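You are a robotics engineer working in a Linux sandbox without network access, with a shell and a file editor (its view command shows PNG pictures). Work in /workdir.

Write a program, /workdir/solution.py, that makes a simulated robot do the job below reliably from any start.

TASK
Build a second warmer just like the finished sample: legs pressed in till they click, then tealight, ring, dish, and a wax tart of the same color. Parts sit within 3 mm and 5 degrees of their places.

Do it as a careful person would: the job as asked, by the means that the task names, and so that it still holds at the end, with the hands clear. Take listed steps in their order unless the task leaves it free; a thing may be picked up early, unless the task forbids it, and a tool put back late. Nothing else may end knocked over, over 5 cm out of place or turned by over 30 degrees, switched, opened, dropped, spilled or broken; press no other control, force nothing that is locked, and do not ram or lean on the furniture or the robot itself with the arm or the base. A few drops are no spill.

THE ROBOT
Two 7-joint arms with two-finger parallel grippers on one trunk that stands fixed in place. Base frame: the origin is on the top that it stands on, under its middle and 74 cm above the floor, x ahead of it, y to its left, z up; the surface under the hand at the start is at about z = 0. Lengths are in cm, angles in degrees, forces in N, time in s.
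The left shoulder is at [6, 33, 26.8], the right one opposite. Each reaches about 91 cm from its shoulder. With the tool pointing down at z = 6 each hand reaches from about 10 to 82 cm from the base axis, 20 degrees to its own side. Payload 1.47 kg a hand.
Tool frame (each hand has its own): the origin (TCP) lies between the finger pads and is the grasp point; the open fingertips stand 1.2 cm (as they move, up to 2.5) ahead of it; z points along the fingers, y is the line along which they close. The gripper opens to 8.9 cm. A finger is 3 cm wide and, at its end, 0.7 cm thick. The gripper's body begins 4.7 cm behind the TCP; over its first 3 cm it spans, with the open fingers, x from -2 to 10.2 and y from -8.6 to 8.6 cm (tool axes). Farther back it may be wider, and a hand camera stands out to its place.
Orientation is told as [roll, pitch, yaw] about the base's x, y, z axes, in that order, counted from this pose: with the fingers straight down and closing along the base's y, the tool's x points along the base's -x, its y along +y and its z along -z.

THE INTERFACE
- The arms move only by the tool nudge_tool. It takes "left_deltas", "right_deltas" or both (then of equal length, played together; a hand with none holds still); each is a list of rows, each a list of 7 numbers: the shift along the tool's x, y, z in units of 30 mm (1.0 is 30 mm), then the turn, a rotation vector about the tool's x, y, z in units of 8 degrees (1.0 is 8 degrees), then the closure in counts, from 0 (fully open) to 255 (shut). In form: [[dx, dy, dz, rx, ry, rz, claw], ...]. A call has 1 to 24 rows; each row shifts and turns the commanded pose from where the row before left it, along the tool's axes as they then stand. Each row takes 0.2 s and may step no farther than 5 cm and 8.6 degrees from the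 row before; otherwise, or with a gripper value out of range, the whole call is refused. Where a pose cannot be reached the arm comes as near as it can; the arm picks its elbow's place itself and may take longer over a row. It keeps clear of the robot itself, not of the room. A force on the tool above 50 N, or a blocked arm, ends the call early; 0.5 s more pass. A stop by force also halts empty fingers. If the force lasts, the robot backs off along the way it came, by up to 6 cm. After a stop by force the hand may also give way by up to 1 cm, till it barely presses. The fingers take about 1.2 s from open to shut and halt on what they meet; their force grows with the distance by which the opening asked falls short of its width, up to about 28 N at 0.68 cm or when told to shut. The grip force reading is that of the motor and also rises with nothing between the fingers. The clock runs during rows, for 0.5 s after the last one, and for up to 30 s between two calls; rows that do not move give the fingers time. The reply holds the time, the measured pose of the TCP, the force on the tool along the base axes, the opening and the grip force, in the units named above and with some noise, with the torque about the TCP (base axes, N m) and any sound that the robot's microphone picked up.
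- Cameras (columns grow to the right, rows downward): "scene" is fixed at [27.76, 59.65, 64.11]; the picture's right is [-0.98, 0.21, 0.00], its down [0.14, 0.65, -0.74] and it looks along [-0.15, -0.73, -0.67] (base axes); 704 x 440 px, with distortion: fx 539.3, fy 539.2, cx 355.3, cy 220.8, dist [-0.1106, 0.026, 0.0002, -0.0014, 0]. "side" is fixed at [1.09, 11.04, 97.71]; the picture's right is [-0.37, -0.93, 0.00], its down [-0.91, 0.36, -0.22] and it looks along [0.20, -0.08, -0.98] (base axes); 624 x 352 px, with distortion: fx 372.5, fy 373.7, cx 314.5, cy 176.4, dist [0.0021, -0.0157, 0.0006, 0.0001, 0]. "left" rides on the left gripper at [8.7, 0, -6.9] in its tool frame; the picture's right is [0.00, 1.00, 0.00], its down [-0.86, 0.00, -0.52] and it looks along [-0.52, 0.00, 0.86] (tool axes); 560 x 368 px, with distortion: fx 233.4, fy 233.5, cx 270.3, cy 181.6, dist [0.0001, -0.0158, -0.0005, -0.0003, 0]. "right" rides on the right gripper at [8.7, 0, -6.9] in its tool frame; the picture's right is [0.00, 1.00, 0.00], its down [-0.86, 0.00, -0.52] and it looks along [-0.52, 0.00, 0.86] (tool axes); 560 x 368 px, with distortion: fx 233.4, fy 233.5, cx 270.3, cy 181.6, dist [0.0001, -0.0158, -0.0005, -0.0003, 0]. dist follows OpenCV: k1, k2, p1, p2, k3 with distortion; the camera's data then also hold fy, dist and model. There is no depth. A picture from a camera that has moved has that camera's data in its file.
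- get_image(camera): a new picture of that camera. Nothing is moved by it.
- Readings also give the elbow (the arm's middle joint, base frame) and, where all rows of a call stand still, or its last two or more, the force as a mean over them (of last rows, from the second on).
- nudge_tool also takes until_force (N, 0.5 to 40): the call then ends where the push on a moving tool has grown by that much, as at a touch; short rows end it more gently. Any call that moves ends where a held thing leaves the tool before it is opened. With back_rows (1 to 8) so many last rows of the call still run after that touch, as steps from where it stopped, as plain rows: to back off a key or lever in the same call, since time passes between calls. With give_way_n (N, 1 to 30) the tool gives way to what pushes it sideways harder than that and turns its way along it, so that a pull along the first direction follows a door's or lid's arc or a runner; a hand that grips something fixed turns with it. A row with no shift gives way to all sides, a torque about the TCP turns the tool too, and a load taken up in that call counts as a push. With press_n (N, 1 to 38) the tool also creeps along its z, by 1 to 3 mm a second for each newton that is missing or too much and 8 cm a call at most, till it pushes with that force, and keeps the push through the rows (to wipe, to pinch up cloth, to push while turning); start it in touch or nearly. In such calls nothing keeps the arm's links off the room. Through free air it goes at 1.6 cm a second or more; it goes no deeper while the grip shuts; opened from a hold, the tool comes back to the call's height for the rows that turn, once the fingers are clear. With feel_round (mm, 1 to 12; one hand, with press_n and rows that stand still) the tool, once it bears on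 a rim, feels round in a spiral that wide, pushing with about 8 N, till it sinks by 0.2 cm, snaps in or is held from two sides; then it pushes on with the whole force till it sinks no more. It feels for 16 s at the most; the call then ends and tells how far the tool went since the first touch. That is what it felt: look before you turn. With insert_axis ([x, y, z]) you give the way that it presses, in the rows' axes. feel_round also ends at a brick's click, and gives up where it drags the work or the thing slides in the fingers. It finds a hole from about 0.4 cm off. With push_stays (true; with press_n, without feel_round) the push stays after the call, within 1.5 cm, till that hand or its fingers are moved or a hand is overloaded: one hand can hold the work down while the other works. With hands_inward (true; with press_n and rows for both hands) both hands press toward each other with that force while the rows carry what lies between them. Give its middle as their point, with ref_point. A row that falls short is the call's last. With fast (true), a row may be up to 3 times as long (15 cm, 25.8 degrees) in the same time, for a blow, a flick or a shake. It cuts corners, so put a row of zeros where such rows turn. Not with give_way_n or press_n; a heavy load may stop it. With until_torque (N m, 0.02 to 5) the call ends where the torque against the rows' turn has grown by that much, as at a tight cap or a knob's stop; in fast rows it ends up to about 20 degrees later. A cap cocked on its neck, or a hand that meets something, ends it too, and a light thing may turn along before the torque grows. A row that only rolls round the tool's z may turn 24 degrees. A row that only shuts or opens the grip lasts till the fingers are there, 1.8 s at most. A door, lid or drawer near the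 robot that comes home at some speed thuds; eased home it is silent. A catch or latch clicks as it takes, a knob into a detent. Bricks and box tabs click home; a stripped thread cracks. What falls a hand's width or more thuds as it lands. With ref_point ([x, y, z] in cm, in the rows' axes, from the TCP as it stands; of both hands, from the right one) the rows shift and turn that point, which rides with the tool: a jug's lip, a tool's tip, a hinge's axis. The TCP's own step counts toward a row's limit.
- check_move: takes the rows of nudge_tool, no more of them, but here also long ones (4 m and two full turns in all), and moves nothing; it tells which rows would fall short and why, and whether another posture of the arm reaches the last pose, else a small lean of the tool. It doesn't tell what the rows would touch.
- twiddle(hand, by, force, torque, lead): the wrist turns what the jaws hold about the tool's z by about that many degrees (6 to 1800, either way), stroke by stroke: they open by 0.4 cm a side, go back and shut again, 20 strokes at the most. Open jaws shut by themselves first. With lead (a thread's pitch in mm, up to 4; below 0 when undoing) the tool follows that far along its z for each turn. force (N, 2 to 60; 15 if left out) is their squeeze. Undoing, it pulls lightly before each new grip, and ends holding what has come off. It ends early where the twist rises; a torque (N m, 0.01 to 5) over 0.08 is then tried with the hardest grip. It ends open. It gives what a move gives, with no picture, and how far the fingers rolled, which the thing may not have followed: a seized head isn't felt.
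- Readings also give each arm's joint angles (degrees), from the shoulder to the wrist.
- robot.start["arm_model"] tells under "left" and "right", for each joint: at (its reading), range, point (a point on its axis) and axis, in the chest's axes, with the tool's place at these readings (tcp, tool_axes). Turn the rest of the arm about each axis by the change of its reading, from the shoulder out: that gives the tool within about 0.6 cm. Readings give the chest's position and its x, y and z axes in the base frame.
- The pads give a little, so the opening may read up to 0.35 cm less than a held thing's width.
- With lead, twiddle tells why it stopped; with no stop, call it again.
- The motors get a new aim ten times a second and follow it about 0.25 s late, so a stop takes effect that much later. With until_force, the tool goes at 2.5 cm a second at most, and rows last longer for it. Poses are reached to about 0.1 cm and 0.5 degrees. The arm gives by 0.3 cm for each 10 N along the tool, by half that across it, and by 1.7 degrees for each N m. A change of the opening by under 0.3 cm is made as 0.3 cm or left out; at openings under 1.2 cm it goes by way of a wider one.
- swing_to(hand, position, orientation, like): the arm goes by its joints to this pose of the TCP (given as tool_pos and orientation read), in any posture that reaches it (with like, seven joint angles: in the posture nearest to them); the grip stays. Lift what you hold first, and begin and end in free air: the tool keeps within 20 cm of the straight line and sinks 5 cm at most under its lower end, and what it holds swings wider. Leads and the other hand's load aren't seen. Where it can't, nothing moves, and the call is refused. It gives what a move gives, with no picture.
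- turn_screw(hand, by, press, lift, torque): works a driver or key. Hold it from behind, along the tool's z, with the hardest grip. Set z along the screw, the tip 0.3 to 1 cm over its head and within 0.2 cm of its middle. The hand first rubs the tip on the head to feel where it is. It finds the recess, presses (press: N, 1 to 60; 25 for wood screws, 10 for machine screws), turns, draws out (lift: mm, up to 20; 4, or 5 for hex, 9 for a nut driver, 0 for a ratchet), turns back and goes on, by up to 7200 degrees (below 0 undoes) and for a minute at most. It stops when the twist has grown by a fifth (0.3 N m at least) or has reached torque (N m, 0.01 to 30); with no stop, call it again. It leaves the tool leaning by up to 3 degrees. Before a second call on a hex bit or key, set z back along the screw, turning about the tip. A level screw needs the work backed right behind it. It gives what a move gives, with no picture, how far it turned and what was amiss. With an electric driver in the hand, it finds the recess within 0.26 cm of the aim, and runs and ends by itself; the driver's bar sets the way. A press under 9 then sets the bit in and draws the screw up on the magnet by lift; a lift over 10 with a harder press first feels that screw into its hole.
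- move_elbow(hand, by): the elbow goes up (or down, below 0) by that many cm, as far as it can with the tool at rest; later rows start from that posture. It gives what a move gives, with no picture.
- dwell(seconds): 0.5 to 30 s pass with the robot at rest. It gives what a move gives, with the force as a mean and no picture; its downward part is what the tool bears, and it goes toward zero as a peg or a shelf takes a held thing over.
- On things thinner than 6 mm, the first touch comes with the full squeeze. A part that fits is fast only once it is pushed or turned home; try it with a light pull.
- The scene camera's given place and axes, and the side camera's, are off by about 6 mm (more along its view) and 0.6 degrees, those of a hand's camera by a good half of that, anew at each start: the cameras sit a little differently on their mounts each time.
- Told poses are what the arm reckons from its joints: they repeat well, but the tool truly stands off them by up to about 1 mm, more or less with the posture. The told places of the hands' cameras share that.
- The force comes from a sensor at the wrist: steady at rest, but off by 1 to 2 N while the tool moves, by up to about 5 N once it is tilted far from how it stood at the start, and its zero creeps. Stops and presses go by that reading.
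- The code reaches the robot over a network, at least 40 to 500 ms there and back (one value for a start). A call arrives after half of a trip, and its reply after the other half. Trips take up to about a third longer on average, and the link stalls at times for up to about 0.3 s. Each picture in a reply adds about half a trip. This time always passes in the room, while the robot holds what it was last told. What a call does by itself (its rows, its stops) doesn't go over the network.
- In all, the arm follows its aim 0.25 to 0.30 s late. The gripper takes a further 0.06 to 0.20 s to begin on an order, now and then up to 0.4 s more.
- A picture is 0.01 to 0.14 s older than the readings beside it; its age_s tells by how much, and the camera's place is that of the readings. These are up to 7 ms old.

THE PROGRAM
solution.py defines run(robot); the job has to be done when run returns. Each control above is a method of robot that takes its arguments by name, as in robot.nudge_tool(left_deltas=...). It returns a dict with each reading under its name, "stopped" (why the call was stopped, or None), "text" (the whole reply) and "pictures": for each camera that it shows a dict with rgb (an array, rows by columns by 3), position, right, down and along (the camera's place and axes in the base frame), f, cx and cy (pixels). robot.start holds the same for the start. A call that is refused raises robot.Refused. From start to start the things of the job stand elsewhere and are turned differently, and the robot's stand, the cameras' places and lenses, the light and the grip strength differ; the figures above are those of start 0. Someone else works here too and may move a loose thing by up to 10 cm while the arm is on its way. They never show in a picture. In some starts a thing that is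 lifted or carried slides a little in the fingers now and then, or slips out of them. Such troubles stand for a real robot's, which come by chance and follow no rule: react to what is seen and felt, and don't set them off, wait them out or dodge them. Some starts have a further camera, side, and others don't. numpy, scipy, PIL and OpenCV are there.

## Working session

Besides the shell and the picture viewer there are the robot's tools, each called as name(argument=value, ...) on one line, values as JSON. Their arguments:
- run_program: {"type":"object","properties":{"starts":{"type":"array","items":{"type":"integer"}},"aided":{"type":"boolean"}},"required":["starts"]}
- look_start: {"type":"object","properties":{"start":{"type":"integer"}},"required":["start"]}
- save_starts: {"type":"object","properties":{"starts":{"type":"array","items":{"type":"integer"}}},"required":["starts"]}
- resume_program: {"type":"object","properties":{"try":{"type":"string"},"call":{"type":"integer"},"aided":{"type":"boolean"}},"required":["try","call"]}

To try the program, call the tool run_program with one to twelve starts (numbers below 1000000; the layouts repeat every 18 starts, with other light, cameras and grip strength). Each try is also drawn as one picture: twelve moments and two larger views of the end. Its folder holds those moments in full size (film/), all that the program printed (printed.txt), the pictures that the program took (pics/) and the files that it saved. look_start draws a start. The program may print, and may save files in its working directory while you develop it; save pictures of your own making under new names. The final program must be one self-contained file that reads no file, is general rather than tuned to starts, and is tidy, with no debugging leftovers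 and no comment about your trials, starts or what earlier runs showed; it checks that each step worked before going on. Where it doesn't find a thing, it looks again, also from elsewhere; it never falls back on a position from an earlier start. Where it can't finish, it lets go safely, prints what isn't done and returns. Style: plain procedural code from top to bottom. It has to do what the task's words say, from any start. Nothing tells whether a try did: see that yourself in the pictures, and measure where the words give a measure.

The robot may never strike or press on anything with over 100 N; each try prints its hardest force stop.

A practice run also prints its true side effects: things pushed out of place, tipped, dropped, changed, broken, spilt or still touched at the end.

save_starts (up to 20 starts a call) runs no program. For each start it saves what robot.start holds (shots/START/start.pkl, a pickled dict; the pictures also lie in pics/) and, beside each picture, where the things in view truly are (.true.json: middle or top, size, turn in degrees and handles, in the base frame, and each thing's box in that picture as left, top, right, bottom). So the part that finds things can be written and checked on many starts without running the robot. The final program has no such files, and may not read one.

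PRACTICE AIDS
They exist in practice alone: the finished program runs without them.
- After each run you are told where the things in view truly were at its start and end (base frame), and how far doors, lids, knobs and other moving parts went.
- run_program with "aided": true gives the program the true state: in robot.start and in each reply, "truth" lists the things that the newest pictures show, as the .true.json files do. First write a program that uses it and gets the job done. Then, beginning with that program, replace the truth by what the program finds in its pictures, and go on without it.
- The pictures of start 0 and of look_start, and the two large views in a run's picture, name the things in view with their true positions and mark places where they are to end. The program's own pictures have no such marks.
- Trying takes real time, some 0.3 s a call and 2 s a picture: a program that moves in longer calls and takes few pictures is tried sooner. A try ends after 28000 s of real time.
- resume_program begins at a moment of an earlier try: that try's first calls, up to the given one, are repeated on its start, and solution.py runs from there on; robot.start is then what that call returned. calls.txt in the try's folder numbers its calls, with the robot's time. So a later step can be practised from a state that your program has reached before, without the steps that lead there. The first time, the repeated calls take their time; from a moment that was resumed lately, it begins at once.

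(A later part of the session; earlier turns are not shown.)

View /tmp/a.png

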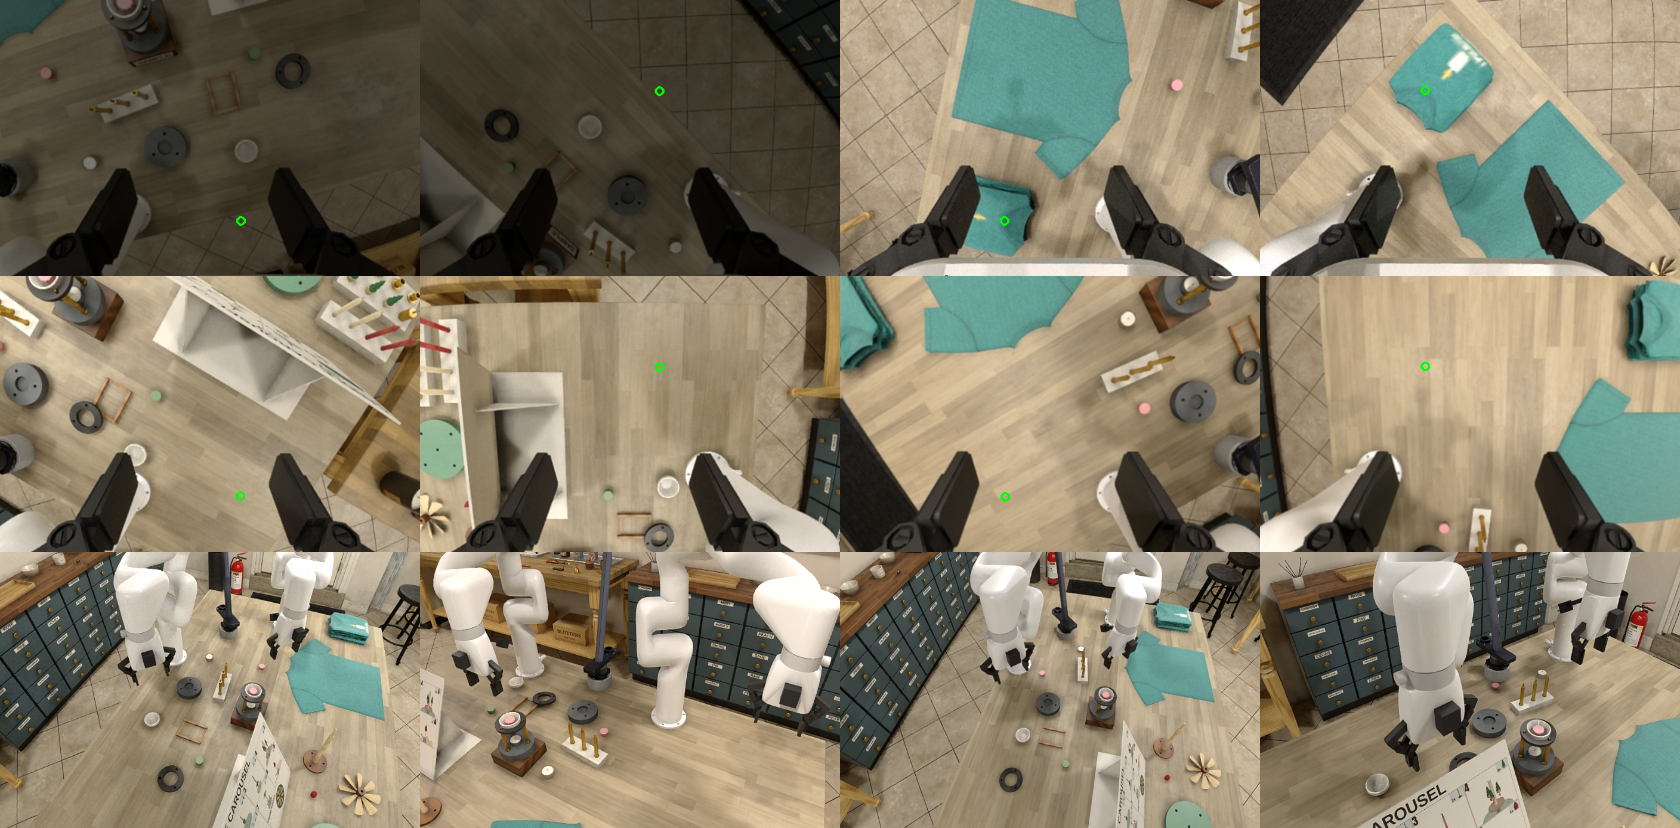

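```bash
cd /workdir && wc -l dev/p*.py && cat dev/p0_head.py dev/p1_motion.py
```

```text
   86 dev/p0_head.py
  148 dev/p1_motion.py
  357 dev/p2_see.py
  222 dev/p3_plan.py
  728 dev/p4_job.py
   66 dev/p9_dev.py
 1607 total
"""Build a wax warmer like the sample: three legs, tealight, ring, dish and a matching wax tart.

Lengths are in cm and angles in degrees.  A pose is a pair (position, axes), with the axes as
the columns of a matrix.  Everything is found with the two hand cameras.
"""
from collections import namedtuple
from itertools import product
from types import SimpleNamespace

import cv2
import numpy as np
from scipy import ndimage
from scipy.spatial.transform import Rotation

# The robot
HANDS = ("right", "left")
SIDE = {"left": 1, "right": -1}
SHOULDER = {"left": np.array([6.0, 33.0, 26.8]), "right": np.array([6.0, -33.0, 26.8])}
TOOL_DOWN = np.diag([-1.0, 1.0, -1.0])
CAMERA_AT = np.array([8.7, 0.0, -6.9])
CAMERA_ALONG = np.array([-0.517, 0.0, 0.856])
FULL_OPENING = 8.87
POLE = np.array([(0, 0, 1, 5.2), (4.6, 1.4, 9, 1.9), (4.6, -1.4, 9, 1.9), (1.5, 0, 8, 3.2)]
                + [(-1.5, 0, height, 2.5) for height in range(10, 60, 3)])
SURVEY_VIEWS = ((34, 8, 0), (36, 40, 150), (34, 24, 210), (30, 50, 270))
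MOUNT_SPREAD = np.array([0.4, 0.4, 0.7, 0.007, 0.007, 0.007])
UP = np.array([0.0, 0.0, 1.0])
WORK_AREA = ((-2, 78), (-82, 70))
CELL = 0.3

# The parts.  A part's pose is that of the middle of its foot; seat is the foot's height in the
# finished warmer.  The fingers take it depth below its top, open to gape and then reading width.
# From hover above the seat, the camera sees both the held part and the warmer.
Part = namedtuple("Part", "radius height seat depth gape width hover")
PARTS = {
    "leg": Part(0.8, 9.2, 1.7, 4.0, 3.2, 1.2, 3.5),
    "tealight": Part(1.9, 2.1, 1.65, 1.15, 5.4, 3.73, 11.5),
    "ring": Part(4.5, 0.8, 9.6, 0.68, 4.0, 2.45, 9.5),
    "dish": Part(3.0, 2.6, 8.8, 1.0, 7.4, 5.9, 8.5),
    "tart": Part(1.5, 1.7, 9.3, 0.95, 4.6, 2.95, 7.0),
}
LEG_SHOULDER = 7.9
END_GRIPS = ((-0.3, 0), (0.0, -12), (0.3, -25), (8.6, 0), (9.5, 0), (8.8, 12))
FINGER_STOP = {"dish": 10.4, "tart": 11.05}
BULK_HEIGHT = 27.0

# How things look from afar.  Each zone is a ring round the thing's axis: its height, inner and
# outer radius, a kind of surface, and the shares of that surface that count as wrong and as right.
LOOKS = {
    "sample": [(15, 0, 1.1, "colored", 0.2, 0.8), (15, 3.3, 4.2, "grey", 0.2, 0.7), (15.3, 1.9, 3.0, "grey", 0.3, 0.8)],
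    "base": [(2.4, 0, 5.2, "dark", 0.4, 0.9), (2.4, 6.2, 7.5, "dark", 0.8, 0.25)],
    "ring": [(1.2, 2.8, 4.2, "dark", 0.3, 0.85), (1.2, 0, 1.9, "dark", 0.8, 0.25), (1.2, 5.0, 6.0, "dark", 0.8, 0.25)],
    "dish": [(2.4, 0, 1.9, "white", 0.1, 0.6), (2.4, 2.1, 2.9, "white", 0.2, 0.8), (2.4, 3.6, 4.6, "white", 0.5, 0.1),
             (2.4, 0, 2.5, "brass", 0.1, 0.02)],
    "tealight": [(1.9, 0, 1.5, "white", 0.3, 0.9), (1.9, 2.1, 3.0, "white", 0.5, 0.1)],
    "tart": [(1.5, 0, 1.2, "wax", 0.2, 0.9), (1.5, 2.2, 3.0, "wax", 0.5, 0.1)],
    "leg": [(3.5, 0, 0.5, "brass", 0.05, 0.5), (6, 0, 0.5, "brass", 0.05, 0.5), (8.5, 0, 0.5, "brass", 0.05, 0.5),
            (6, 1.3, 2.2, "brass", 0.6, 0.35), (2, 1.2, 2.3, "white", 0.1, 0.4)],
    "fallen leg": [(0.7, 0, 0.45, "brass", 0.2, 0.7), (0.7, 3, 4, "brass", 0.02, 0.1), (0.7, 1.3, 3.8, "wood", 0.2, 0.6)],
}

# How things look from near.  An edge is the outline of a profile of (radius, height) turned round
# an upright axis.  Inside it the channel is higher (sign 1) or lower (-1) than outside, or either (0).
Edge = namedtuple("Edge", "profile channel sign side at weight solid", defaults=(0, (0, 0, 0), 1.0, False))
NEAR, FAR = 1, -1
HOLES = [(3.6, 0.0, 0.0), (-1.8, 3.118, 0.0), (-1.8, -3.118, 0.0)]
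LEG_PROFILE = ((0.78, 0.7), (0.78, 0.9), (0.58, 1.3), (0.58, 7.9), (0.28, 7.9), (0.28, 8.7), (0.08, 9.2))
EDGES = {
    "base": [Edge(((5.48, 2.4),), "blue", 1, FAR), Edge(((5.48, 2.4),), "light", 0, NEAR),
             Edge(((1.98, 2.4),), "light", -1, FAR, weight=0.5)]
            + [Edge(((0.41, 2.4),), "light", -1, at=hole, weight=3.0) for hole in HOLES],
    "leg": [Edge(LEG_PROFILE, "blue", -1, solid=True), Edge(LEG_PROFILE[:2], "blue", -1, NEAR, weight=2.0)],
    "tealight": [Edge(((1.69, 1.95),), "light", 1)],
    "ring": [Edge(((2.5, 0.8),), "light", 1, NEAR), Edge(((2.5, 0.0),), "light", 1, FAR)]
            + [Edge(((0.35, 0.8),), "light", -1, at=hole, weight=2.0) for hole in HOLES]
            + [Edge(((4.5, 0.0), (4.5, 0.8)), "light", -1)],
    "dish": [Edge(((2.69, 2.6),), "light", -1), Edge(((3.0, 2.6),), "light", 1)],
    "tart": [Edge(((1.215, 0.0), (1.425, 1.7)), "tint", 1)],
}

now = SimpleNamespace()


class Setback(Exception):
    """A step did not work out; the text tells what was amiss."""


# ---------------------------------------------------------------- poses

def turn(axis, degrees):
    return Rotation.from_euler(axis, degrees, degrees=True).as_matrix()


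def spin(vector):
    return Rotation.from_rotvec(vector).as_matrix()


def spin_between(first, second):
    """Rotation vector, in the first axes, that leads to the second."""
    return Rotation.from_matrix(first.T @ second).as_rotvec()


def unit(vector):
    return vector / (np.linalg.norm(vector) + 1e-9)


def bearing(vector):
    return float(np.degrees(np.arctan2(vector[1], vector[0])))


def heading(degrees):
    return np.array([np.cos(np.radians(degrees)), np.sin(np.radians(degrees)), 0.0])


def gap(first, second):
    """Distance between two points, seen from above."""
    return float(np.hypot(first[0] - second[0], first[1] - second[1]))


def chain(outer, inner):
    return outer[0] + outer[1] @ inner[0], outer[1] @ inner[1]


def place(pose, points):
    return pose[0] + np.asarray(points, float) @ pose[1].T


def inverse(pose):
    return -pose[1].T @ pose[0], pose[1].T


def raised(pose, height):
    return pose[0] + height * UP, pose[1]


def lying(position, direction):
    """The pose of a part that lies with its axis in this direction and its x axis upward."""
    across = unit(np.cross(direction, UP))
    return position, np.array([np.cross(across, direction), across, direction]).T


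def tool_axes(yaw, lean=0.0):
    """Fingers down and camera behind; a lean above 0 tips the fingers toward the camera's side."""
    return turn("z", yaw) @ turn("y", lean) @ TOOL_DOWN


def tool_yaw(axes):
    return bearing(axes[:, 1]) - 90


def tip_length(opening):
    """How far the fingertips stand ahead of the TCP."""
    return float(np.interp(opening, [0, 2, 3.8, 5, 6, 7.5, 8.9], [2.5, 2.55, 2.47, 2.33, 2.15, 1.77, 1.25]))


def wrist_wind(hand, pose, near=180.0):
    """Turn of the wrist: its joint ends at 0 and 360, where the camera faces the shoulder."""
    wrist = pose[0] - 24.7 * pose[1][:, 2]
    wind = SIDE[hand] * (tool_yaw(pose[1]) - bearing(wrist - SHOULDER[hand]))
    return near + (wind - near + 180) % 360 - 180


def stretch(hand, pose):
    """Distance from the shoulder to the wrist joint."""
    wrist = pose[0] - 24.7 * pose[1][:, 2]
    return float(np.hypot(gap(wrist, SHOULDER[hand]) - 7.6, wrist[2] - SHOULDER[hand][2]))


def strain(hand, pose):
    """How awkward a pose is for the arm: 0 when easy, infinite when out of the question."""
    length, wind = stretch(hand, pose), abs(wrist_wind(hand, pose) - 180)
    if not 10.4 < length < 63.5 or wind > 168:
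        return np.inf
    return max(0, length - 57) / 4 + max(0, 20 - length) / 4 + max(0, wind - 140) / 15


# ---------------------------------------------------------------- moving

def measured(hand):
    angles = now.reading[hand + "_orientation"]
    return np.array(now.reading[hand + "_tool_pos"], float), turn("xyz", angles) @ TOOL_DOWN


def opening(hand):
    return now.reading[hand + "_gripper_width"]


def rows_through(hand, poses, step, swing):
    """Rows that lead from the hand's aim through the poses, each within step and swing."""
    rows, (position, axes) = [], now.aim[hand]
    for next_position, next_axes in poses:
        shift, twist = next_position - position, spin_between(axes, next_axes)
        count = int(max(np.linalg.norm(shift) / step, np.degrees(np.linalg.norm(twist)) / swing)) + 1
        for _ in range(count):
            row = np.r_[axes.T @ shift / count / 3, np.degrees(twist) / count / 8]
            rows.append([float(value) for value in row] + [now.claw[hand]])
            axes = axes @ spin(twist / count)
        position, axes = next_position, next_axes
    return rows


def play(hand, rows, **options):
    now.parked.discard(hand)
    now.reading = now.robot.nudge_tool(**{hand + "_deltas": rows}, **options)
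    now.clicked = now.clicked or any(sound in str(now.reading.get("heard")) for sound in ("snap", "click"))
    return now.reading


def move(hand, poses, step=4.5, **options):
    """Go through the poses in straight lines, and tell whether the last one was reached."""
    rows = rows_through(hand, poses, step, 8.0)
    for first in range(0, len(rows), 24):
        if play(hand, rows[first:first + 24], **options)["stopped"]:
            break
    goal, (position, axes) = poses[-1], measured(hand)
    twist = spin_between(goal[1], axes)
    arrived = (not now.reading["stopped"] and np.linalg.norm(position - goal[0]) < 0.5
               and np.linalg.norm(twist) < np.radians(3))
    # The joints settle a little off their aim each time, so the aim follows the readings only slowly.
    trust = 0.35 if arrived and np.linalg.norm(position - goal[0]) < 0.2 else 1.0
    now.aim[hand] = goal[0] + trust * (position - goal[0]), goal[1] @ spin(trust * twist)
    return arrived


def nudge(hand, shift, twist):
    """One short step from wherever the hand is told to be: a shift by the base axes, a turn by its own."""
    row = np.r_[measured(hand)[1].T @ shift / 3, np.degrees(twist) / 8]
    play(hand, [[float(value) for value in row] + [now.claw[hand]]])
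    now.aim[hand] = measured(hand)


def set_opening(hand, width):
    now.claw[hand] = int(np.interp(width, [0, 0.8, 1.89, 5.41, 7.21, FULL_OPENING], [255, 230, 200, 100, 50, 0]))
    play(hand, [[0, 0, 0, 0, 0, 0, now.claw[hand]]])
```

```bash
cd /workdir && cat dev/p3_plan.py
```

```text
# ---------------------------------------------------------------- keeping clear

def hand_boxes(width):
    """The hand as boxes in the tool frame: their middles and half sizes."""
    half, tip = width / 2, tip_length(width)
    spans = [(-1.6, 1.6, half, half + 0.8, tip - 1.3, tip), (-1.6, 1.6, half, half + 1.9, tip - 4.6, tip - 1.3),
             (-1.4, 1.4, half, half / 2 + 5.3, -4.7, tip - 4), (-2, 2.9, 0, 5.4, -8, -4.7), (-5.6, 5.5, 0, 5.4, -28, -8),
             (7.4, 11.3, 0, 1.5, -9.5, -6.3), (3, 9, 0, 1.2, -12, -8.5)]
    spans = np.reshape(spans, (-1, 3, 2))
    middles, halves = spans.mean(2), np.diff(spans)[..., 0] / 2
    return np.vstack([middles, middles * [1, -1, 1]]), np.vstack([halves, halves])


def hand_corners(pose, width):
    middles, halves = hand_boxes(width)
    return place(pose, (middles[:, None] + halves[:, None] * (np.indices((2, 2, 2)).reshape(3, -1).T * 2 - 1)).reshape(-1, 3))


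def lowest_tip(pose, width):
    """The height of the lowest corner of the fingertips."""
    return place(pose, list(product((-1.6, 1.6), (-width / 2 - 0.8, width / 2 + 0.8), [tip_length(width)])))[:, 2].min()


def off_the_table(pose, width):
    """The pose, raised as far as needed for the fingertips to stay clear of the table."""
    return raised(pose, max(0, 0.12 - lowest_tip(pose, width)))


def obstacles(without=None):
    """The tall things that are known, as balls (x, y, z, radius), but for those at one position."""
    def balls(position, levels, size):
        return [(*(position + point), size) for level in levels for point in circle(*level)[::3 if level[0] else 60]]

    things = [(leg, balls(leg * [1, 1, 0], [(0, height) for height in (4, 5.5, 7, 8.5, 9.8)], 0.8)) for leg in now.standing]
    things.append((now.sample, balls(now.sample, [(7.5, 3), (4.6, 6), (3.6, 9), (3.6, 11.5), (3.6, 14.2), (1.5, 14.2)], 1.3)))
    levels = [(4.6, 1.5), (2, 1.5)] + [(3.6, 10), (1.5, 10.5)] * ("ring" in now.placed)
    built = balls(now.base[0], levels, 1.0)
    for hole in now.filled:
        built += balls(place(now.base, HOLES[hole]), [(0, height) for height in (4, 5.5, 7, 8.5, 10.2)], 0.8)
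    things.append((now.base[0], built))
    kept = [ball for position, group in things if without is None or gap(position, without) > 2 for ball in group]
    return np.vstack([POLE, np.reshape(kept, (-1, 4))])


def clearance(pose, width, balls):
    middles, halves = hand_boxes(width)
    outside = np.abs(place(inverse(pose), balls[:, :3])[:, None] - middles) - halves
    return (np.linalg.norm(np.maximum(outside, 0), axis=-1).min(1) - balls[:, 3]).min()


def bulk_distance(points):
    cells = (points[:, :2] - np.array(WORK_AREA)[:, 0]) / CELL
    return ndimage.map_coordinates(now.bulk, cells.T, order=0, mode="nearest")


def hazard(hand, pose, width, balls):
    """The cost of a pose, from its strain and from how near the hand comes to other things."""
    cost = strain(hand, pose)
    if cost == np.inf:
        return cost
    corners, room = hand_corners(pose, width), clearance(pose, width, balls)
    if room < 0.4 or corners[:, 2].min() < 0.05:
        return np.inf
    bulk_room = np.maximum(bulk_distance(corners), corners[:, 2] - BULK_HEIGHT).min()
    for other, failed in now.failures:
        if other == hand and np.linalg.norm(failed[0] - pose[0]) < 5:
            cost += 3 * (np.trace(failed[1].T @ pose[1]) > 2.6)
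    return cost + 0.6 * max(0, 2.5 - room) + np.clip(3 - bulk_room, 0, 8)


# ---------------------------------------------------------------- travelling

def route(hand, start, goal):
    """Poses that lead up, across in front of the robot and over everything, and down to the goal."""
    near = now.reading[hand + "_joint angles"][6] + 180 if start is now.aim[hand] else 180
    winds = wrist_wind(hand, start, near), wrist_wind(hand, goal)
    if gap(start[0], goal[0]) < 2 and np.linalg.norm(spin_between(start[1], goal[1])) < 0.15:
        return [goal]
    yaws = tool_yaw(start[1]), tool_yaw(goal[1])
    bearings = [bearing(pose[0] - 24.7 * pose[1][:, 2] - SHOULDER[hand]) for pose in (start, goal)]
    sweep = bearings[1] - bearings[0] + SIDE[hand] * (winds[1] - winds[0])
    leans = turn("z", -yaws[0]) @ start[1], turn("z", -yaws[1]) @ goal[1]
    count = int(np.clip(max(gap(start[0], goal[0]) / 15, abs(sweep) / 70), 0, 4)) + 1
    shares = np.linspace(0, 1, count + 1)
    positions = start[0] + shares[:, None] * (goal[0] - start[0])
    for position in positions[1:-1]:
        if abs(position[1]) < 52:
            position[0] = max(position[0], 27.0 if abs(position[1]) > 10 else 19.0)

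    def pose_at(share):
        position = np.array([np.interp(share, shares, column) for column in positions.T])
        return position, turn("z", yaws[0] + share * sweep) @ leans[0] @ spin(share * spin_between(*leans))

    balls = obstacles()[len(POLE):] if now.base else None
    heights = [max(safe_height(hand, pose_at(np.clip(share + step / count, 0, 1)), balls)
                   for step in np.linspace(-1, 1, 9)) for share in shares]
    return [raised(pose_at(share), max(height - position[2], 0))
            for share, height, position in zip(shares, heights, positions)] + [goal]


def safe_height(hand, pose, balls):
    """How high the TCP has to be here for the hand and its load to pass over things."""
    if balls is None:
        return 34.0
    points = hand_corners(pose, opening(hand))
    loaded = now.load and now.load.hand == hand
    if loaded:
        part = PARTS[now.load.kind]
        points = np.vstack([points, place(chain(pose, now.load.pose), cylinder(part.radius, 0, part.height)[::10])])
    near = np.linalg.norm(points[:, None, :2] - balls[:, :2], axis=-1) < balls[:, 3] + 5
    tops = np.maximum((near * (balls[:, 2] + balls[:, 3])).max(1), BULK_HEIGHT * (bulk_distance(points) < 3))
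    return pose[0][2] + (np.maximum(tops, 3.0 if loaded else 11.0) + 2.0 - points[:, 2]).max()


def detour(hand, start, goal):
    """A longer route, on which the wrist turns well away from the robot."""
    hubs = []
    for position, axes in (start, goal):
        swing = turn("z", -30 * SIDE[hand] - bearing(position - SHOULDER[hand]))
        hubs.append((SHOULDER[hand] + 42 * heading(-30 * SIDE[hand]) + 3 * UP, swing @ axes))
    return route(hand, start, hubs[0])[:-1] + route(hand, *hubs)[1:-1] + route(hand, hubs[1], goal)[1:]


def checked_route(hand, goal, then=()):
    """Ask the robot for a route on which the hand gets to the goal, and then to further poses; else None."""
    for plan in (route, detour):
        poses = plan(hand, now.aim[hand], goal)
        try:
            text = now.robot.check_move(**{hand + "_deltas": rows_through(hand, [*poses, *then], 200.0, 170.0)})["text"]
        except now.robot.Refused:
            continue
        vnote("check", hand, plan.__name__, goal[0], tool_yaw(goal[1]), [round(p[0][2]) for p in poses], text[:260])  # dev
        if "fall short" not in text:
            return poses
        if "no clear posture" in text:
            break
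    return None


def travel(hand, poses):
    """Follow a route; its last stretch begins from where the hand truly is."""
    goal, arrived = poses[-1], False
    for stage in (poses[:-1], poses[-1:]):
        if stage:
            arrived = move(hand, stage)
            check_load()
            if now.reading["stopped"]:
                give_up(hand, goal, f"the {hand} arm was stopped")
    if not arrived and not move(hand, [goal]):
        give_up(hand, goal, f"the {hand} arm fell short of its goal")


def park(hand):
    if hand not in now.parked:
        side = SIDE[hand]
        goal = np.array([20.0, 62.0 * side, 32.0]), tool_axes(230 * side)
        travel(hand, checked_route(hand, goal) or route(hand, now.aim[hand], goal))
        now.reading = now.robot.move_elbow(hand=hand, by=20)
        now.aim[hand] = measured(hand)
        now.parked.add(hand)


def make_room(hand):
    park("left" if hand == "right" else "right")


def go_to(hand, goal, then=()):
    """Go to the goal if that and the further poses are in reach, and tell whether they are."""
    make_room(hand)
    poses = checked_route(hand, goal, then)
    if poses:
        travel(hand, poses)
    return bool(poses)


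def effort(hand, pose):
    """A small cost for getting to a pose, so that near ones and the hand at work come first."""
    wind = wrist_wind(hand, pose)
    if hand in now.parked:
        return 2.5 + abs(wind - 180) / 300
    return abs(wind - wrist_wind(hand, now.aim[hand])) / 400 + abs(wind - 180) / 300


def at_wind(wind):
    """A cost for views, which favors those with the wrist at this turn."""
    return lambda hand, pose: abs(wrist_wind(hand, pose) - wind) / 30


def from_side(target, side):
    """A cost for views, which favors those from this side of the target."""
    return lambda hand, pose: effort(hand, pose) + max(0, 10 - (place(pose, CAMERA_AT) - target) @ side) / 3


def look_at(target, distance, hands=HANDS, view_cost=effort):
    """Take a picture of the target from about this distance."""
    balls, views = obstacles(), []
    blocking = obstacles(without=target)
    for hand, yaw, lean, farther in product(hands, range(0, 360, 15), (0, 15, 30, -15), (0, 6, 14)):
        axes = tool_axes(yaw, lean)
        pose = target - axes @ (CAMERA_AT + CAMERA_ALONG * (distance + farther)), axes
        cost = hazard(hand, pose, FULL_OPENING, balls)
        if cost < np.inf and clearance(pose, FULL_OPENING, balls) > 1.5:
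            sight = np.linspace(target, place(pose, CAMERA_AT), 15)[2:]
            free = (np.linalg.norm(sight[:, None] - blocking[:, :3], axis=-1) - blocking[:, 3]).min()
            cost += abs(lean) / 15 + farther / 5 + max(0, 3 - free)
            views.append((cost + view_cost(hand, pose), hand, pose))
    for _, hand, pose in shortlist(views):
        if go_to(hand, pose):
            return look(hand)
    raise Setback("no view of the place could be reached")


def shortlist(choices, count=25):
    """The cheapest of each hand's choices (cost, hand, ...), spread out, the better hand's first."""
    choices = sorted((choice for choice in choices if choice[0] < np.inf), key=lambda choice: choice[0])
    listed = []
    for hand in dict.fromkeys(choice[1] for choice in choices):
        own = [choice for choice in choices if choice[1] == hand]
        listed += [own[rank - 1] for rank in np.unique(np.geomspace(1, len(own), count).round().astype(int))]
    return listed
```

```bash
cd /workdir && sed -n 1,420p dev/p4_job.py
```

```text
# ---------------------------------------------------------------- finding the things

def survey():
    """Look over the whole table with both hands, each time from other places, and note where things seem to be."""
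    shift = (0, 1, -1)[now.surveys % 3]
    now.surveys += 1
    pictures = []
    for hand in HANDS:
        for x, y, yaw in SURVEY_VIEWS:
            position = np.array([x + 3 * shift, (y - 4 * shift) * SIDE[hand], 38.0])
            if go_to(hand, (position, tool_axes((yaw + 12 * shift) * SIDE[hand], 25))):
                pictures.append(look(hand))
    if not pictures:
        raise Setback("the hands could not look over the table")
    now.overview = pictures
    samples = [position for _, position in spot("sample", now.overview) if not now.filled or gap(position, now.base[0]) > 9]
    if not samples:
        raise Setback("the sample was not found")
    now.sample = samples[0]
    now.wax = wax_color(now.overview, now.sample + 15 * UP) if now.wax is None else now.wax
    if now.wax is None:
        raise Setback("the color of the sample's tart could not be told")
    found = {name: [(score, position) for score, position in spot(name, now.overview) if is_loose(position, name)]
             for name in LOOKS}
    if not found["base"] and not now.base:
        raise Setback("the base was not found")
    now.standing = [position for score, position in found["leg"] if score > 0.3]
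    found["leg"] += [(0.3 * score, position) for score, position in found.pop("fallen leg")]
    now.sightings = {name: likeliest(name, spots) for name, spots in found.items()}
    now.base = now.base or (now.sightings["base"][0], np.eye(3))
    now.bulk = map_bulky_things(now.overview, [now.sample, now.base[0], *now.sightings["base"][:1]])
    note("survey", now.sample, now.wax, "standing", len(now.standing), *[f"{k} {found[k][0][0]:.2f} {found[k][0][1][:2].round()}" for k in found if found[k] and k != "sample"])  # dev


def likeliest(name, spots):
    """The few best of these places; those that were searched in vain count less, those near a drop more."""
    def worth(spot):
        score, position = spot
        score *= 0.4 ** sum(kind == name and gap(position, other) < 5 for kind, other in now.searched)
        return score * (1 + 2 * any(kind == name and gap(position, other) < 25 for kind, other in now.drops))

    return [position for _, position in sorted(spots, key=worth, reverse=True)[:4]]


def is_loose(position, name):
    """Whether a thing seen here is on its own, rather than a part of the sample, the robot or the work."""
    in_work = name != "base" and now.filled and gap(position, now.base[0]) < 5
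    return gap(position, now.sample) > 6.5 and gap(position, POLE[0]) > 6.5 and not in_work


def moved_edges(edges, offset):
    return [edge._replace(at=tuple(np.add(edge.at, offset))) for edge in edges]


def work_edges():
    """The edges of the warmer as far as it is built, from the bottom up."""
    gone = [HOLES[hole] for hole in now.filled]
    edges = [edge for edge in EDGES["base"] if edge.at not in gone]
    if "tealight" in now.placed:
        edges = edges[:2] + moved_edges(EDGES["tealight"], PARTS["tealight"].seat * UP)
    for hole in gone:
        edges += moved_edges(EDGES["leg"], hole + PARTS["leg"].seat * UP)
    if "ring" in now.placed:
        edges += [Edge(((4.5, 9.6), (4.5, 10.4)), "blue", 1, FAR, solid=True), Edge(((4.5, 10.4),), "light", 0, NEAR)]
        edges += [Edge(((0.33, 10.4),), "light", -1, at=hole, weight=2.0) for hole in HOLES]
        edges += [Edge(((2.5, 10.4),), "light", 0)] * ("dish" not in now.placed)
    if "dish" in now.placed:
        edges += moved_edges(EDGES["dish"], PARTS["dish"].seat * UP)
    return edges


def measure_work(picture):
    """Measure the warmer near where it stood before, and tell whether it was there."""
    quality, pose = fit(work_edges(), [picture], [(now.base[0] * [1, 1, 0], now.base[1])], (0.5, 0.5, 0.1, 0, 0, 3))
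    note("work", quality, pose[0], bearing(pose[1][:, 0]) % 120, truth="base")  # dev
    now.lost = quality < 0.42
    now.base = now.base if now.lost else pose
    return not now.lost


def find_work():
    """Find the base, with all that is on it, wherever it stands now."""
    hands = [hand for hand in HANDS if not now.load or hand != now.load.hand]
    for attempt in range(4):
        for position in [now.base[0]] + now.sightings["base"][:2] * (attempt > 1):
            picture = look_at(position + 3 * UP, 26 + 4 * attempt, hands, (effort, at_wind(90), effort, at_wind(270))[attempt])
            if measure_work(picture):
                return
            guesses = [guess for _, guess in spot("base", [picture], position, 14) if is_loose(guess, "base")][:2]
            for guess in guesses:
                quality, pose = fit_any_turn(work_edges(), [picture], [(guess, np.eye(3))], (1, 1, 0.3, 0, 0, 10))
                note("find work", quality, pose[0], bearing(pose[1][:, 0]) % 120, truth="base")  # dev
                if quality > 0.55:
                    now.base, now.lost = pose, False
                    return
        if attempt:
            survey()
    raise Setback("the base was not found")


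def calibrate(hand):
    """Learn how the camera truly sits on the hand, from the base seen at four turns of the wrist."""
    pictures = [look_at(now.base[0] + 2.4 * UP, distance, [hand], at_wind(wind))
                for wind, distance in ((50, 17), (135, 24), (225, 17), (310, 24))]
    flat = now.base[0] * [1, 1, 0], now.base[1]
    quality, pose = refine(EDGES["base"], pictures, flat, (1, 1, 0, 0, 0, 10), 22, calibrate=True)
    note("calibrate", hand, quality, now.mount[hand], pose[0], truth="base")  # dev
    if quality < 0.75:
        now.mount[hand], now.lost = np.zeros(6), True
        raise Setback("the views of the base do not agree")
    now.base = pose
    now.calibrated.add(hand)


def get_ready():
    if not now.base:
        survey()
    if now.lost:
        find_work()
    for hand in HANDS[::-1]:
        if hand not in now.calibrated:
            calibrate(hand)


def is_upright(pose):
    return pose[1][2, 2] > 0.8


def middle_of(kind, pose):
    return place(pose, PARTS[kind].height / 2 * UP)


def leeway(kind, pose):
    """How freely a loose part's pose may be fitted: most parts stand flat on the table."""
    if kind == "ring" or pose[0][2] > 1.5 or not is_upright(pose):
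        return 0.5, 0.5, 0.2, 2, 2, 3
    return 0.5, 0.5, 0, 0, 0, 0


def recognize(kind, picture, near):
    """The pose of a loose part in the picture, within reach of a position, or None."""
    spots = [(score - gap(position, near) / 40, position) for score, position in spot(kind, [picture], near, 13)
             if is_loose(position, kind)]
    for _, position in sorted(spots, key=lambda entry: -entry[0])[:3]:
        if kind == "ring":
            guesses = [(position + height * UP, np.eye(3)) for height in (0, 1)]
            guesses += [(position + 0.6 * UP, spin(0.15 * heading(way))) for way in range(0, 360, 45)]
            quality, pose = fit_any_turn(EDGES[kind], [picture], guesses, (1, 1, 0.6, 5, 5, 10))
        else:
            guess = position + (1.3 if kind == "leg" else 0) * UP, np.eye(3)
            quality, pose = fit(EDGES[kind], [picture], [guess], (1, 1, 0, 0, 0, 0))
        note("recognize", kind, quality, pose[0], truth=kind)  # dev
        if quality > (0.65 if kind == "leg" else 0.5):
            return pose
    return None


def leg_in_base(picture):
    """The pose of a leg that has dropped into a free hole of the base, or None."""
    for hole in set(range(3)) - set(now.filled):
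        seat = seat_pose("leg", hole)
        quality, pose = fit(EDGES["leg"], [picture], [seat], (0.2, 0.2, 0.2, 3, 3, 0), 5)
        note("leg in base", hole, quality, pose[0] - seat[0])  # dev
        if quality > 0.6 and gap(pose[0], seat[0]) < 0.6:
            return pose[0], seat[1]
    return None


def without_standing_legs(picture):
    """A copy of the picture in which the legs that stand in the block, the base and the sample are blanked out."""
    picture = SimpleNamespace(**{**vars(picture), "clear": picture.clear.copy()})
    for position in [leg * [1, 1, 0] for leg in now.standing] + [place(now.base, HOLES[hole]) for hole in now.filled]:
        cover(picture, cylinder(0.9, 2, 11) + position)
    cover(picture, cylinder(4.5, 5, 14) + now.sample)
    return picture


def recognize_fallen_leg(picture, near):
    """The pose of a leg that lies near this position, or None, and pictures from both its sides."""
    bar = brass_bar(without_standing_legs(picture), near, 16)
    if bar is None:
        return None, [picture]
    middle, side = bar.mean(0), unit(np.cross(bar[1] - bar[0], UP))
    pictures = [without_standing_legs(look_at(middle, 20, HANDS, from_side(middle, way))) for way in (side, -side)]
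    bars = [brass_bar(picture, middle, 10) for picture in pictures]
    axes = [(bar.mean(0), unit(bar[1] - bar[0])) for bar in bars if bar is not None]
    if len(axes) == 2:
        axes.append(cross_bars(pictures, bars))
    guesses = [lying(middle - 4.3 * way, way) for middle, direction in axes for way in (direction, -direction)]
    fits = [refine(EDGES["leg"], pictures, guess, (1, 1, 1, 10, 10, 10), 8) for guess in guesses]
    quality, pose = max(fits, key=lambda result: result[0], default=(0, None))
    note("fallen", *[round(q, 2) for q, _ in fits], pose and pose[1][:, 2], pose and place(pose, 4.6 * UP), truth=pose and "lying")  # dev
    return lying(pose[0], pose[1][:, 2]) if quality > 0.55 and not is_upright(pose) else None, pictures


def recognize_leg(picture, near, surveyed):
    """The same for any leg, but one that has been dropped comes before those in the block."""
    pose = leg_in_base(picture) if gap(near, now.base[0]) < 15 else None
    if pose:
        return pose, [picture]
    if len(now.filled) + len(now.standing) < 3:
        pose, pictures = recognize_fallen_leg(picture, near)
        if pose:
            return pose, pictures
    pose = recognize("leg", picture, near)
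    block_moved = pose and not surveyed and all(gap(leg, pose[0]) > 1.8 for leg in now.standing)
    return None if block_moved else pose, [picture]


def find_part(kind):
    """Look at a loose part from near; where it is gone, look again from farther, then everywhere.
    Gives its pose and the pictures of it."""
    for attempt in range(3):
        if attempt:
            survey()
        for position, distance in product(now.sightings[kind][:1 + attempt], (22, 34)):
            picture = look_at(position + PARTS[kind].height / 2 * UP, distance)
            if kind == "leg":
                pose, pictures = recognize_leg(picture, position, attempt > 0)
            else:
                pose, pictures = recognize(kind, picture, position), [picture]
            if pose:
                middle = middle_of(kind, pose) * [1, 1, 0]
                others = [other for other in now.sightings[kind] if gap(other, middle) > 2.5]
                if not is_upright(pose) or gap(middle, now.base[0]) < 5:
                    others = [other for other in others if other is not position]
                now.sightings[kind] = [middle] + others
                return pose, pictures
            now.searched.append((kind, position))
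    raise Setback(f"the {kind} was not found")


# ---------------------------------------------------------------- choosing grips

def held_pose(kind, lean, side=1, twist=0):
    """Where an upright part is to sit in the tool frame.  Its x axis points to the camera's side;
    the ring is held by its wall, on either side and at a twist from midway between two holes."""
    part, axes = PARTS[kind], tool_axes(180, lean)
    tips = max(part.height - part.depth, 0.12 + 1.6 * abs(np.sin(np.radians(lean)))) * UP
    if kind == "ring":
        tips[1] = 3.25 * side
    elif kind == "leg":
        tips[0] = 1.5 * np.sin(np.radians(lean))
    else:
        tips[0] = 0.6 * np.sign(lean) if lean else 0.45 * (kind != "tart")
    held = inverse((tips - tip_length(part.width) * axes[:, 2], axes))
    return chain(held, (0 * UP, turn("z", 30 * side + twist))) if kind == "ring" else held


def fallen_hold(along, lean, yaw=0):
    """The same for a leg that lies on the table: it is taken this far from its foot, with the hand
    leaning toward its pin (above 0) or its foot, and with the camera toward its foot (yaw 0) or its pin."""
    axes = turn("y", lean) @ tool_axes(yaw)
    tips = (along - 1.5 * np.cos(np.radians(lean)) * np.clip(lean / 25, -1, 1)) * heading(0)
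    tool = off_the_table((tips - tip_length(PARTS["leg"].width) * axes[:, 2], axes), PARTS["leg"].width)
    return chain(inverse(tool), lying(0.68 * UP, heading(0)))


def grips(kind, pose):
    """The ways to take a part that is at this pose, as (cost, held pose, whether it is firm, tool poses)."""
    if not is_upright(pose):
        firm = product((2.8, 4.0, 5.2, 6.2, 7.2), (-50, -35, -18, 0, 18, 35, 45, 55))
        for (along, lean), yaw in product([*firm, *END_GRIPS], (0, 180)):
            held, cost = fallen_hold(along, lean, yaw), abs(along - 5.5) / 3 + min(abs(lean), abs(lean - 55)) / 25
            yield cost, held, (along, lean) not in END_GRIPS, [off_the_table(chain(pose, inverse(held)), 2.3)]
        return
    if kind == "ring":
        holds = [(abs(twist) / 40, held_pose(kind, 0, side, twist)) for side in (1, -1) for twist in (0, -30, 30)]
    else:
        holds = [(abs(lean) / 8, held_pose(kind, lean)) for lean in (0, 15, -15, 30, -30, 42)]
    for cost, held in holds:
        angles = range(0, 360, 120 if kind == "ring" else 15)
        yield cost, held, True, [chain((pose[0], pose[1] @ turn("z", angle)), inverse(held)) for angle in angles]


def lean_of(held):
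    return float(np.degrees(np.arccos(np.clip(-held[1][2, 2], -1, 1))))


def seats(kind, held):
    """The ways to put a part that is held like this in its place, as (cost, hole, turn on the base)."""
    if lean_of(held) > {"leg": 60, "dish": 20}.get(kind, 8) or (kind == "leg" and inverse(held)[0][2] < 5.5):
        return []
    if kind == "leg":
        return [(0, hole, angle) for hole in range(3) if hole not in now.filled for angle in range(0, 360, 15)]
    if kind == "tart":
        return [(0, None, angle) for angle in range(0, 360, 15)]
    return [(0, None, angle) for angle in (0, 120, 240)] + [(2, None, angle) for angle in (60, 180, 300)] * (kind == "dish")


def seat_pose(kind, hole=None, angle=0):
    offset = PARTS[kind].seat * UP + (0 if hole is None else HOLES[hole])
    return chain(now.base, (offset, turn("z", angle)))


def backed(pose, distance):
    return pose[0] - distance * pose[1][:, 2], pose[1]


def seat_choices(hand, kind, held):
    """The seats that this hand might reach, as (cost, hand, hole, turn, tool pose)."""
    part, choices = PARTS[kind], []
    balls = obstacles(None if kind == "leg" else now.base[0])
    for cost, hole, angle in seats(kind, held):
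        tool = chain(seat_pose(kind, hole, angle), inverse(held))
        cost += hazard(hand, tool, part.width + 1.5, balls) + strain(hand, raised(tool, part.hover))
        choices.append((cost + abs(wrist_wind(hand, tool) - 180) / 200, hand, hole, angle, tool))
    return choices


def can_seat(hand, kind, held):
    """Ask the robot whether this hand could bring a part that is held like this to its seat."""
    make_room(hand)
    return any(checked_route(hand, raised(tool, PARTS[kind].hover), [raised(tool, -0.8)])
               for *_, tool in shortlist(seat_choices(hand, kind, held), 12))


def spare_places(hand, kind, held):
    """Bare places where this hand could set the part down for a better grip, like seat_choices.
    The last resort is the place that it came from."""
    part, balls = PARTS[kind], obstacles()
    choices = [(30, hand, None, None, chain(now.load.source, inverse(held)))]
    rest, better = (0 * UP, np.eye(3)), held_pose(kind, 0)
    if kind == "leg":
        rest, better = lying(np.array([-4.6, 0, 0.68]), heading(0)), fallen_hold(6.2, 55)
    takers = [other for other in HANDS if shortlist(seat_choices(other, kind, better))] or HANDS
    room = np.vstack([circle(radius, 0.5)[::3] for radius in np.arange(1, max(part.radius, -rest[0][0]) + 4)])
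    for x, y in product(range(22, 52, 4), range(-44, 45, 4)):
        position = np.array([x, y, 0.0])
        distance, crowding = gap(position, now.base[0]), 30 * clutter(now.overview, room + position).mean()
        if distance < 13 or crowding > 6:
            continue
        crowding += 2 * sum(gap(position, spare) < 6 for spare in now.spares)
        poses = [chain((position, turn("z", angle)), rest) for angle in range(0, 360, 45)]
        onward = [min(approach_hazard(other, chain(pose, inverse(better)), part.gape, balls) for other in takers)
                  for pose in poses]
        for pose, again in zip(poses, onward if kind == "leg" else [min(onward)] * len(poses)):
            tool = off_the_table(chain(pose, inverse(held)), part.gape)
            cost = crowding + distance / 30 + min(again, 15) + hazard(hand, tool, part.gape, balls)
            choices.append((cost + abs(wrist_wind(hand, tool) - 180) / 200, hand, None, None, tool))
    return choices


def approach_hazard(hand, tool, width, balls):
    return hazard(hand, tool, width, balls) + hazard(hand, backed(tool, 7.5), width, balls) / 2


def crowding_at(tool, kind, gape, pictures):
    """The cost of what lies on the table where the open fingertips would be."""
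    tips = place(tool, [(x, side * (gape / 2 + y), tip_length(gape) - z) for x in np.linspace(-1.9, 1.9, 7)
                        for y, z in ((0, 0), (0.5, 0), (1.1, 0), (1.5, 1.8)) for side in (-1, 1)])
    low = tips[tips[:, 2] < (1.15 if kind == "ring" else 2.7)] * [1, 1, 0] + 0.9 * UP
    if not len(low):
        return 0.0
    return (24 * clutter(pictures + now.overview, low) + 3 * clutter(pictures, low)).sum() / len(tips)


def choose_grip(kind, pose, pictures):
    """Bring a hand near the part, for the best grip that is in reach: one that also leads to the seat,
    else one to set the part down from, else one to drag it clear with."""
    gape, balls, choices = PARTS[kind].gape, obstacles(without=pose[0]), []
    if not is_upright(pose):
        gape, balls = 2.3, obstacles()[obstacles()[:, 2] > 3.5]
    for (cost, held, firm, tools), hand in product(grips(kind, pose), HANDS):
        onward = min([choice[0] for choice in seat_choices(hand, kind, held)] + [np.inf]) if firm else 11
        if firm and (kind != "leg" or not is_upright(pose)):
            onward = min(onward, 7 - cost / 2)
        for tool in tools if onward < np.inf else ():
            risk = approach_hazard(hand, tool, gape, balls)
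            if risk < np.inf:
                risk += crowding_at(tool, kind, gape, pictures) * (1 if is_upright(pose) else 2)
                choices.append((cost + onward + risk + effort(hand, tool), hand, held, tool, firm))
    seatable = {}
    for _, hand, held, tool, firm in shortlist(choices, 40):
        if kind == "leg" and is_upright(pose):
            if (hand, id(held)) not in seatable:
                seatable[hand, id(held)] = can_seat(hand, kind, held)
            if not seatable[hand, id(held)]:
                continue
        if go_to(hand, backed(tool, max(7.5, PARTS[kind].hover * (pose[0][2] > 1.5))), [tool, raised(tool, 4)]):
            note("grip", kind, hand, "cost", _, "yaw", tool_yaw(tool[1]), "lean", lean_of((0, tool[1])), "crowd", crowding_at(tool, kind, gape, pictures), "at", inverse(held)[0], firm)  # dev
            set_opening(hand, gape)
            return hand, held, tool, firm
    raise Setback(f"no hand can reach the {kind}")


# ---------------------------------------------------------------- handling the parts

def lower(hand, goal, force, slow):
    """Go to the goal, the last part slowly, but stop at a touch.  Gives the way that is left."""
    way = now.aim[hand][0] - goal[0]
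    length = np.linalg.norm(way)
    if length < slow + 0.1 or move(hand, [(goal[0] + way * slow / length, goal[1])], 0.6, until_force=force + 1):
        move(hand, [goal], 0.1, until_force=force)
    return float(np.linalg.norm(measured(hand)[0] - goal[0]))


def give_up(hand, tool, text):
    """Note a pose as one that did not work, so that the next try goes another way."""
    now.failures.append((hand, tool))
    raise Setback(text)


def close_on(kind, hand, held, tool):
    """Have a last look at the part, and shut the fingers on it.  Gives its pose."""
    pose = chain(tool, held)
    quality, seen = fit(EDGES[kind], [look(hand)], [pose], leeway(kind, pose))
    note("pregrasp", kind, quality, seen[0], truth=kind)  # dev
    if quality < 0.45:
        give_up(hand, tool, f"the {kind} is no longer where it was")
    if not is_upright(pose):
        pose = lying(seen[0], seen[1][:, 2])
    else:
        pose = seen if kind == "ring" else (seen[0], pose[1])
    tool = off_the_table(chain(pose, inverse(held)), opening(hand))
    move(hand, [backed(tool, 4.5 if kind == "leg" else 2.5)], 2.0, until_force=6)
    if now.reading["stopped"] or lower(hand, tool, 4, 0.6) > 0.3:
        give_up(hand, tool, f"the fingers did not get round the {kind}")
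```

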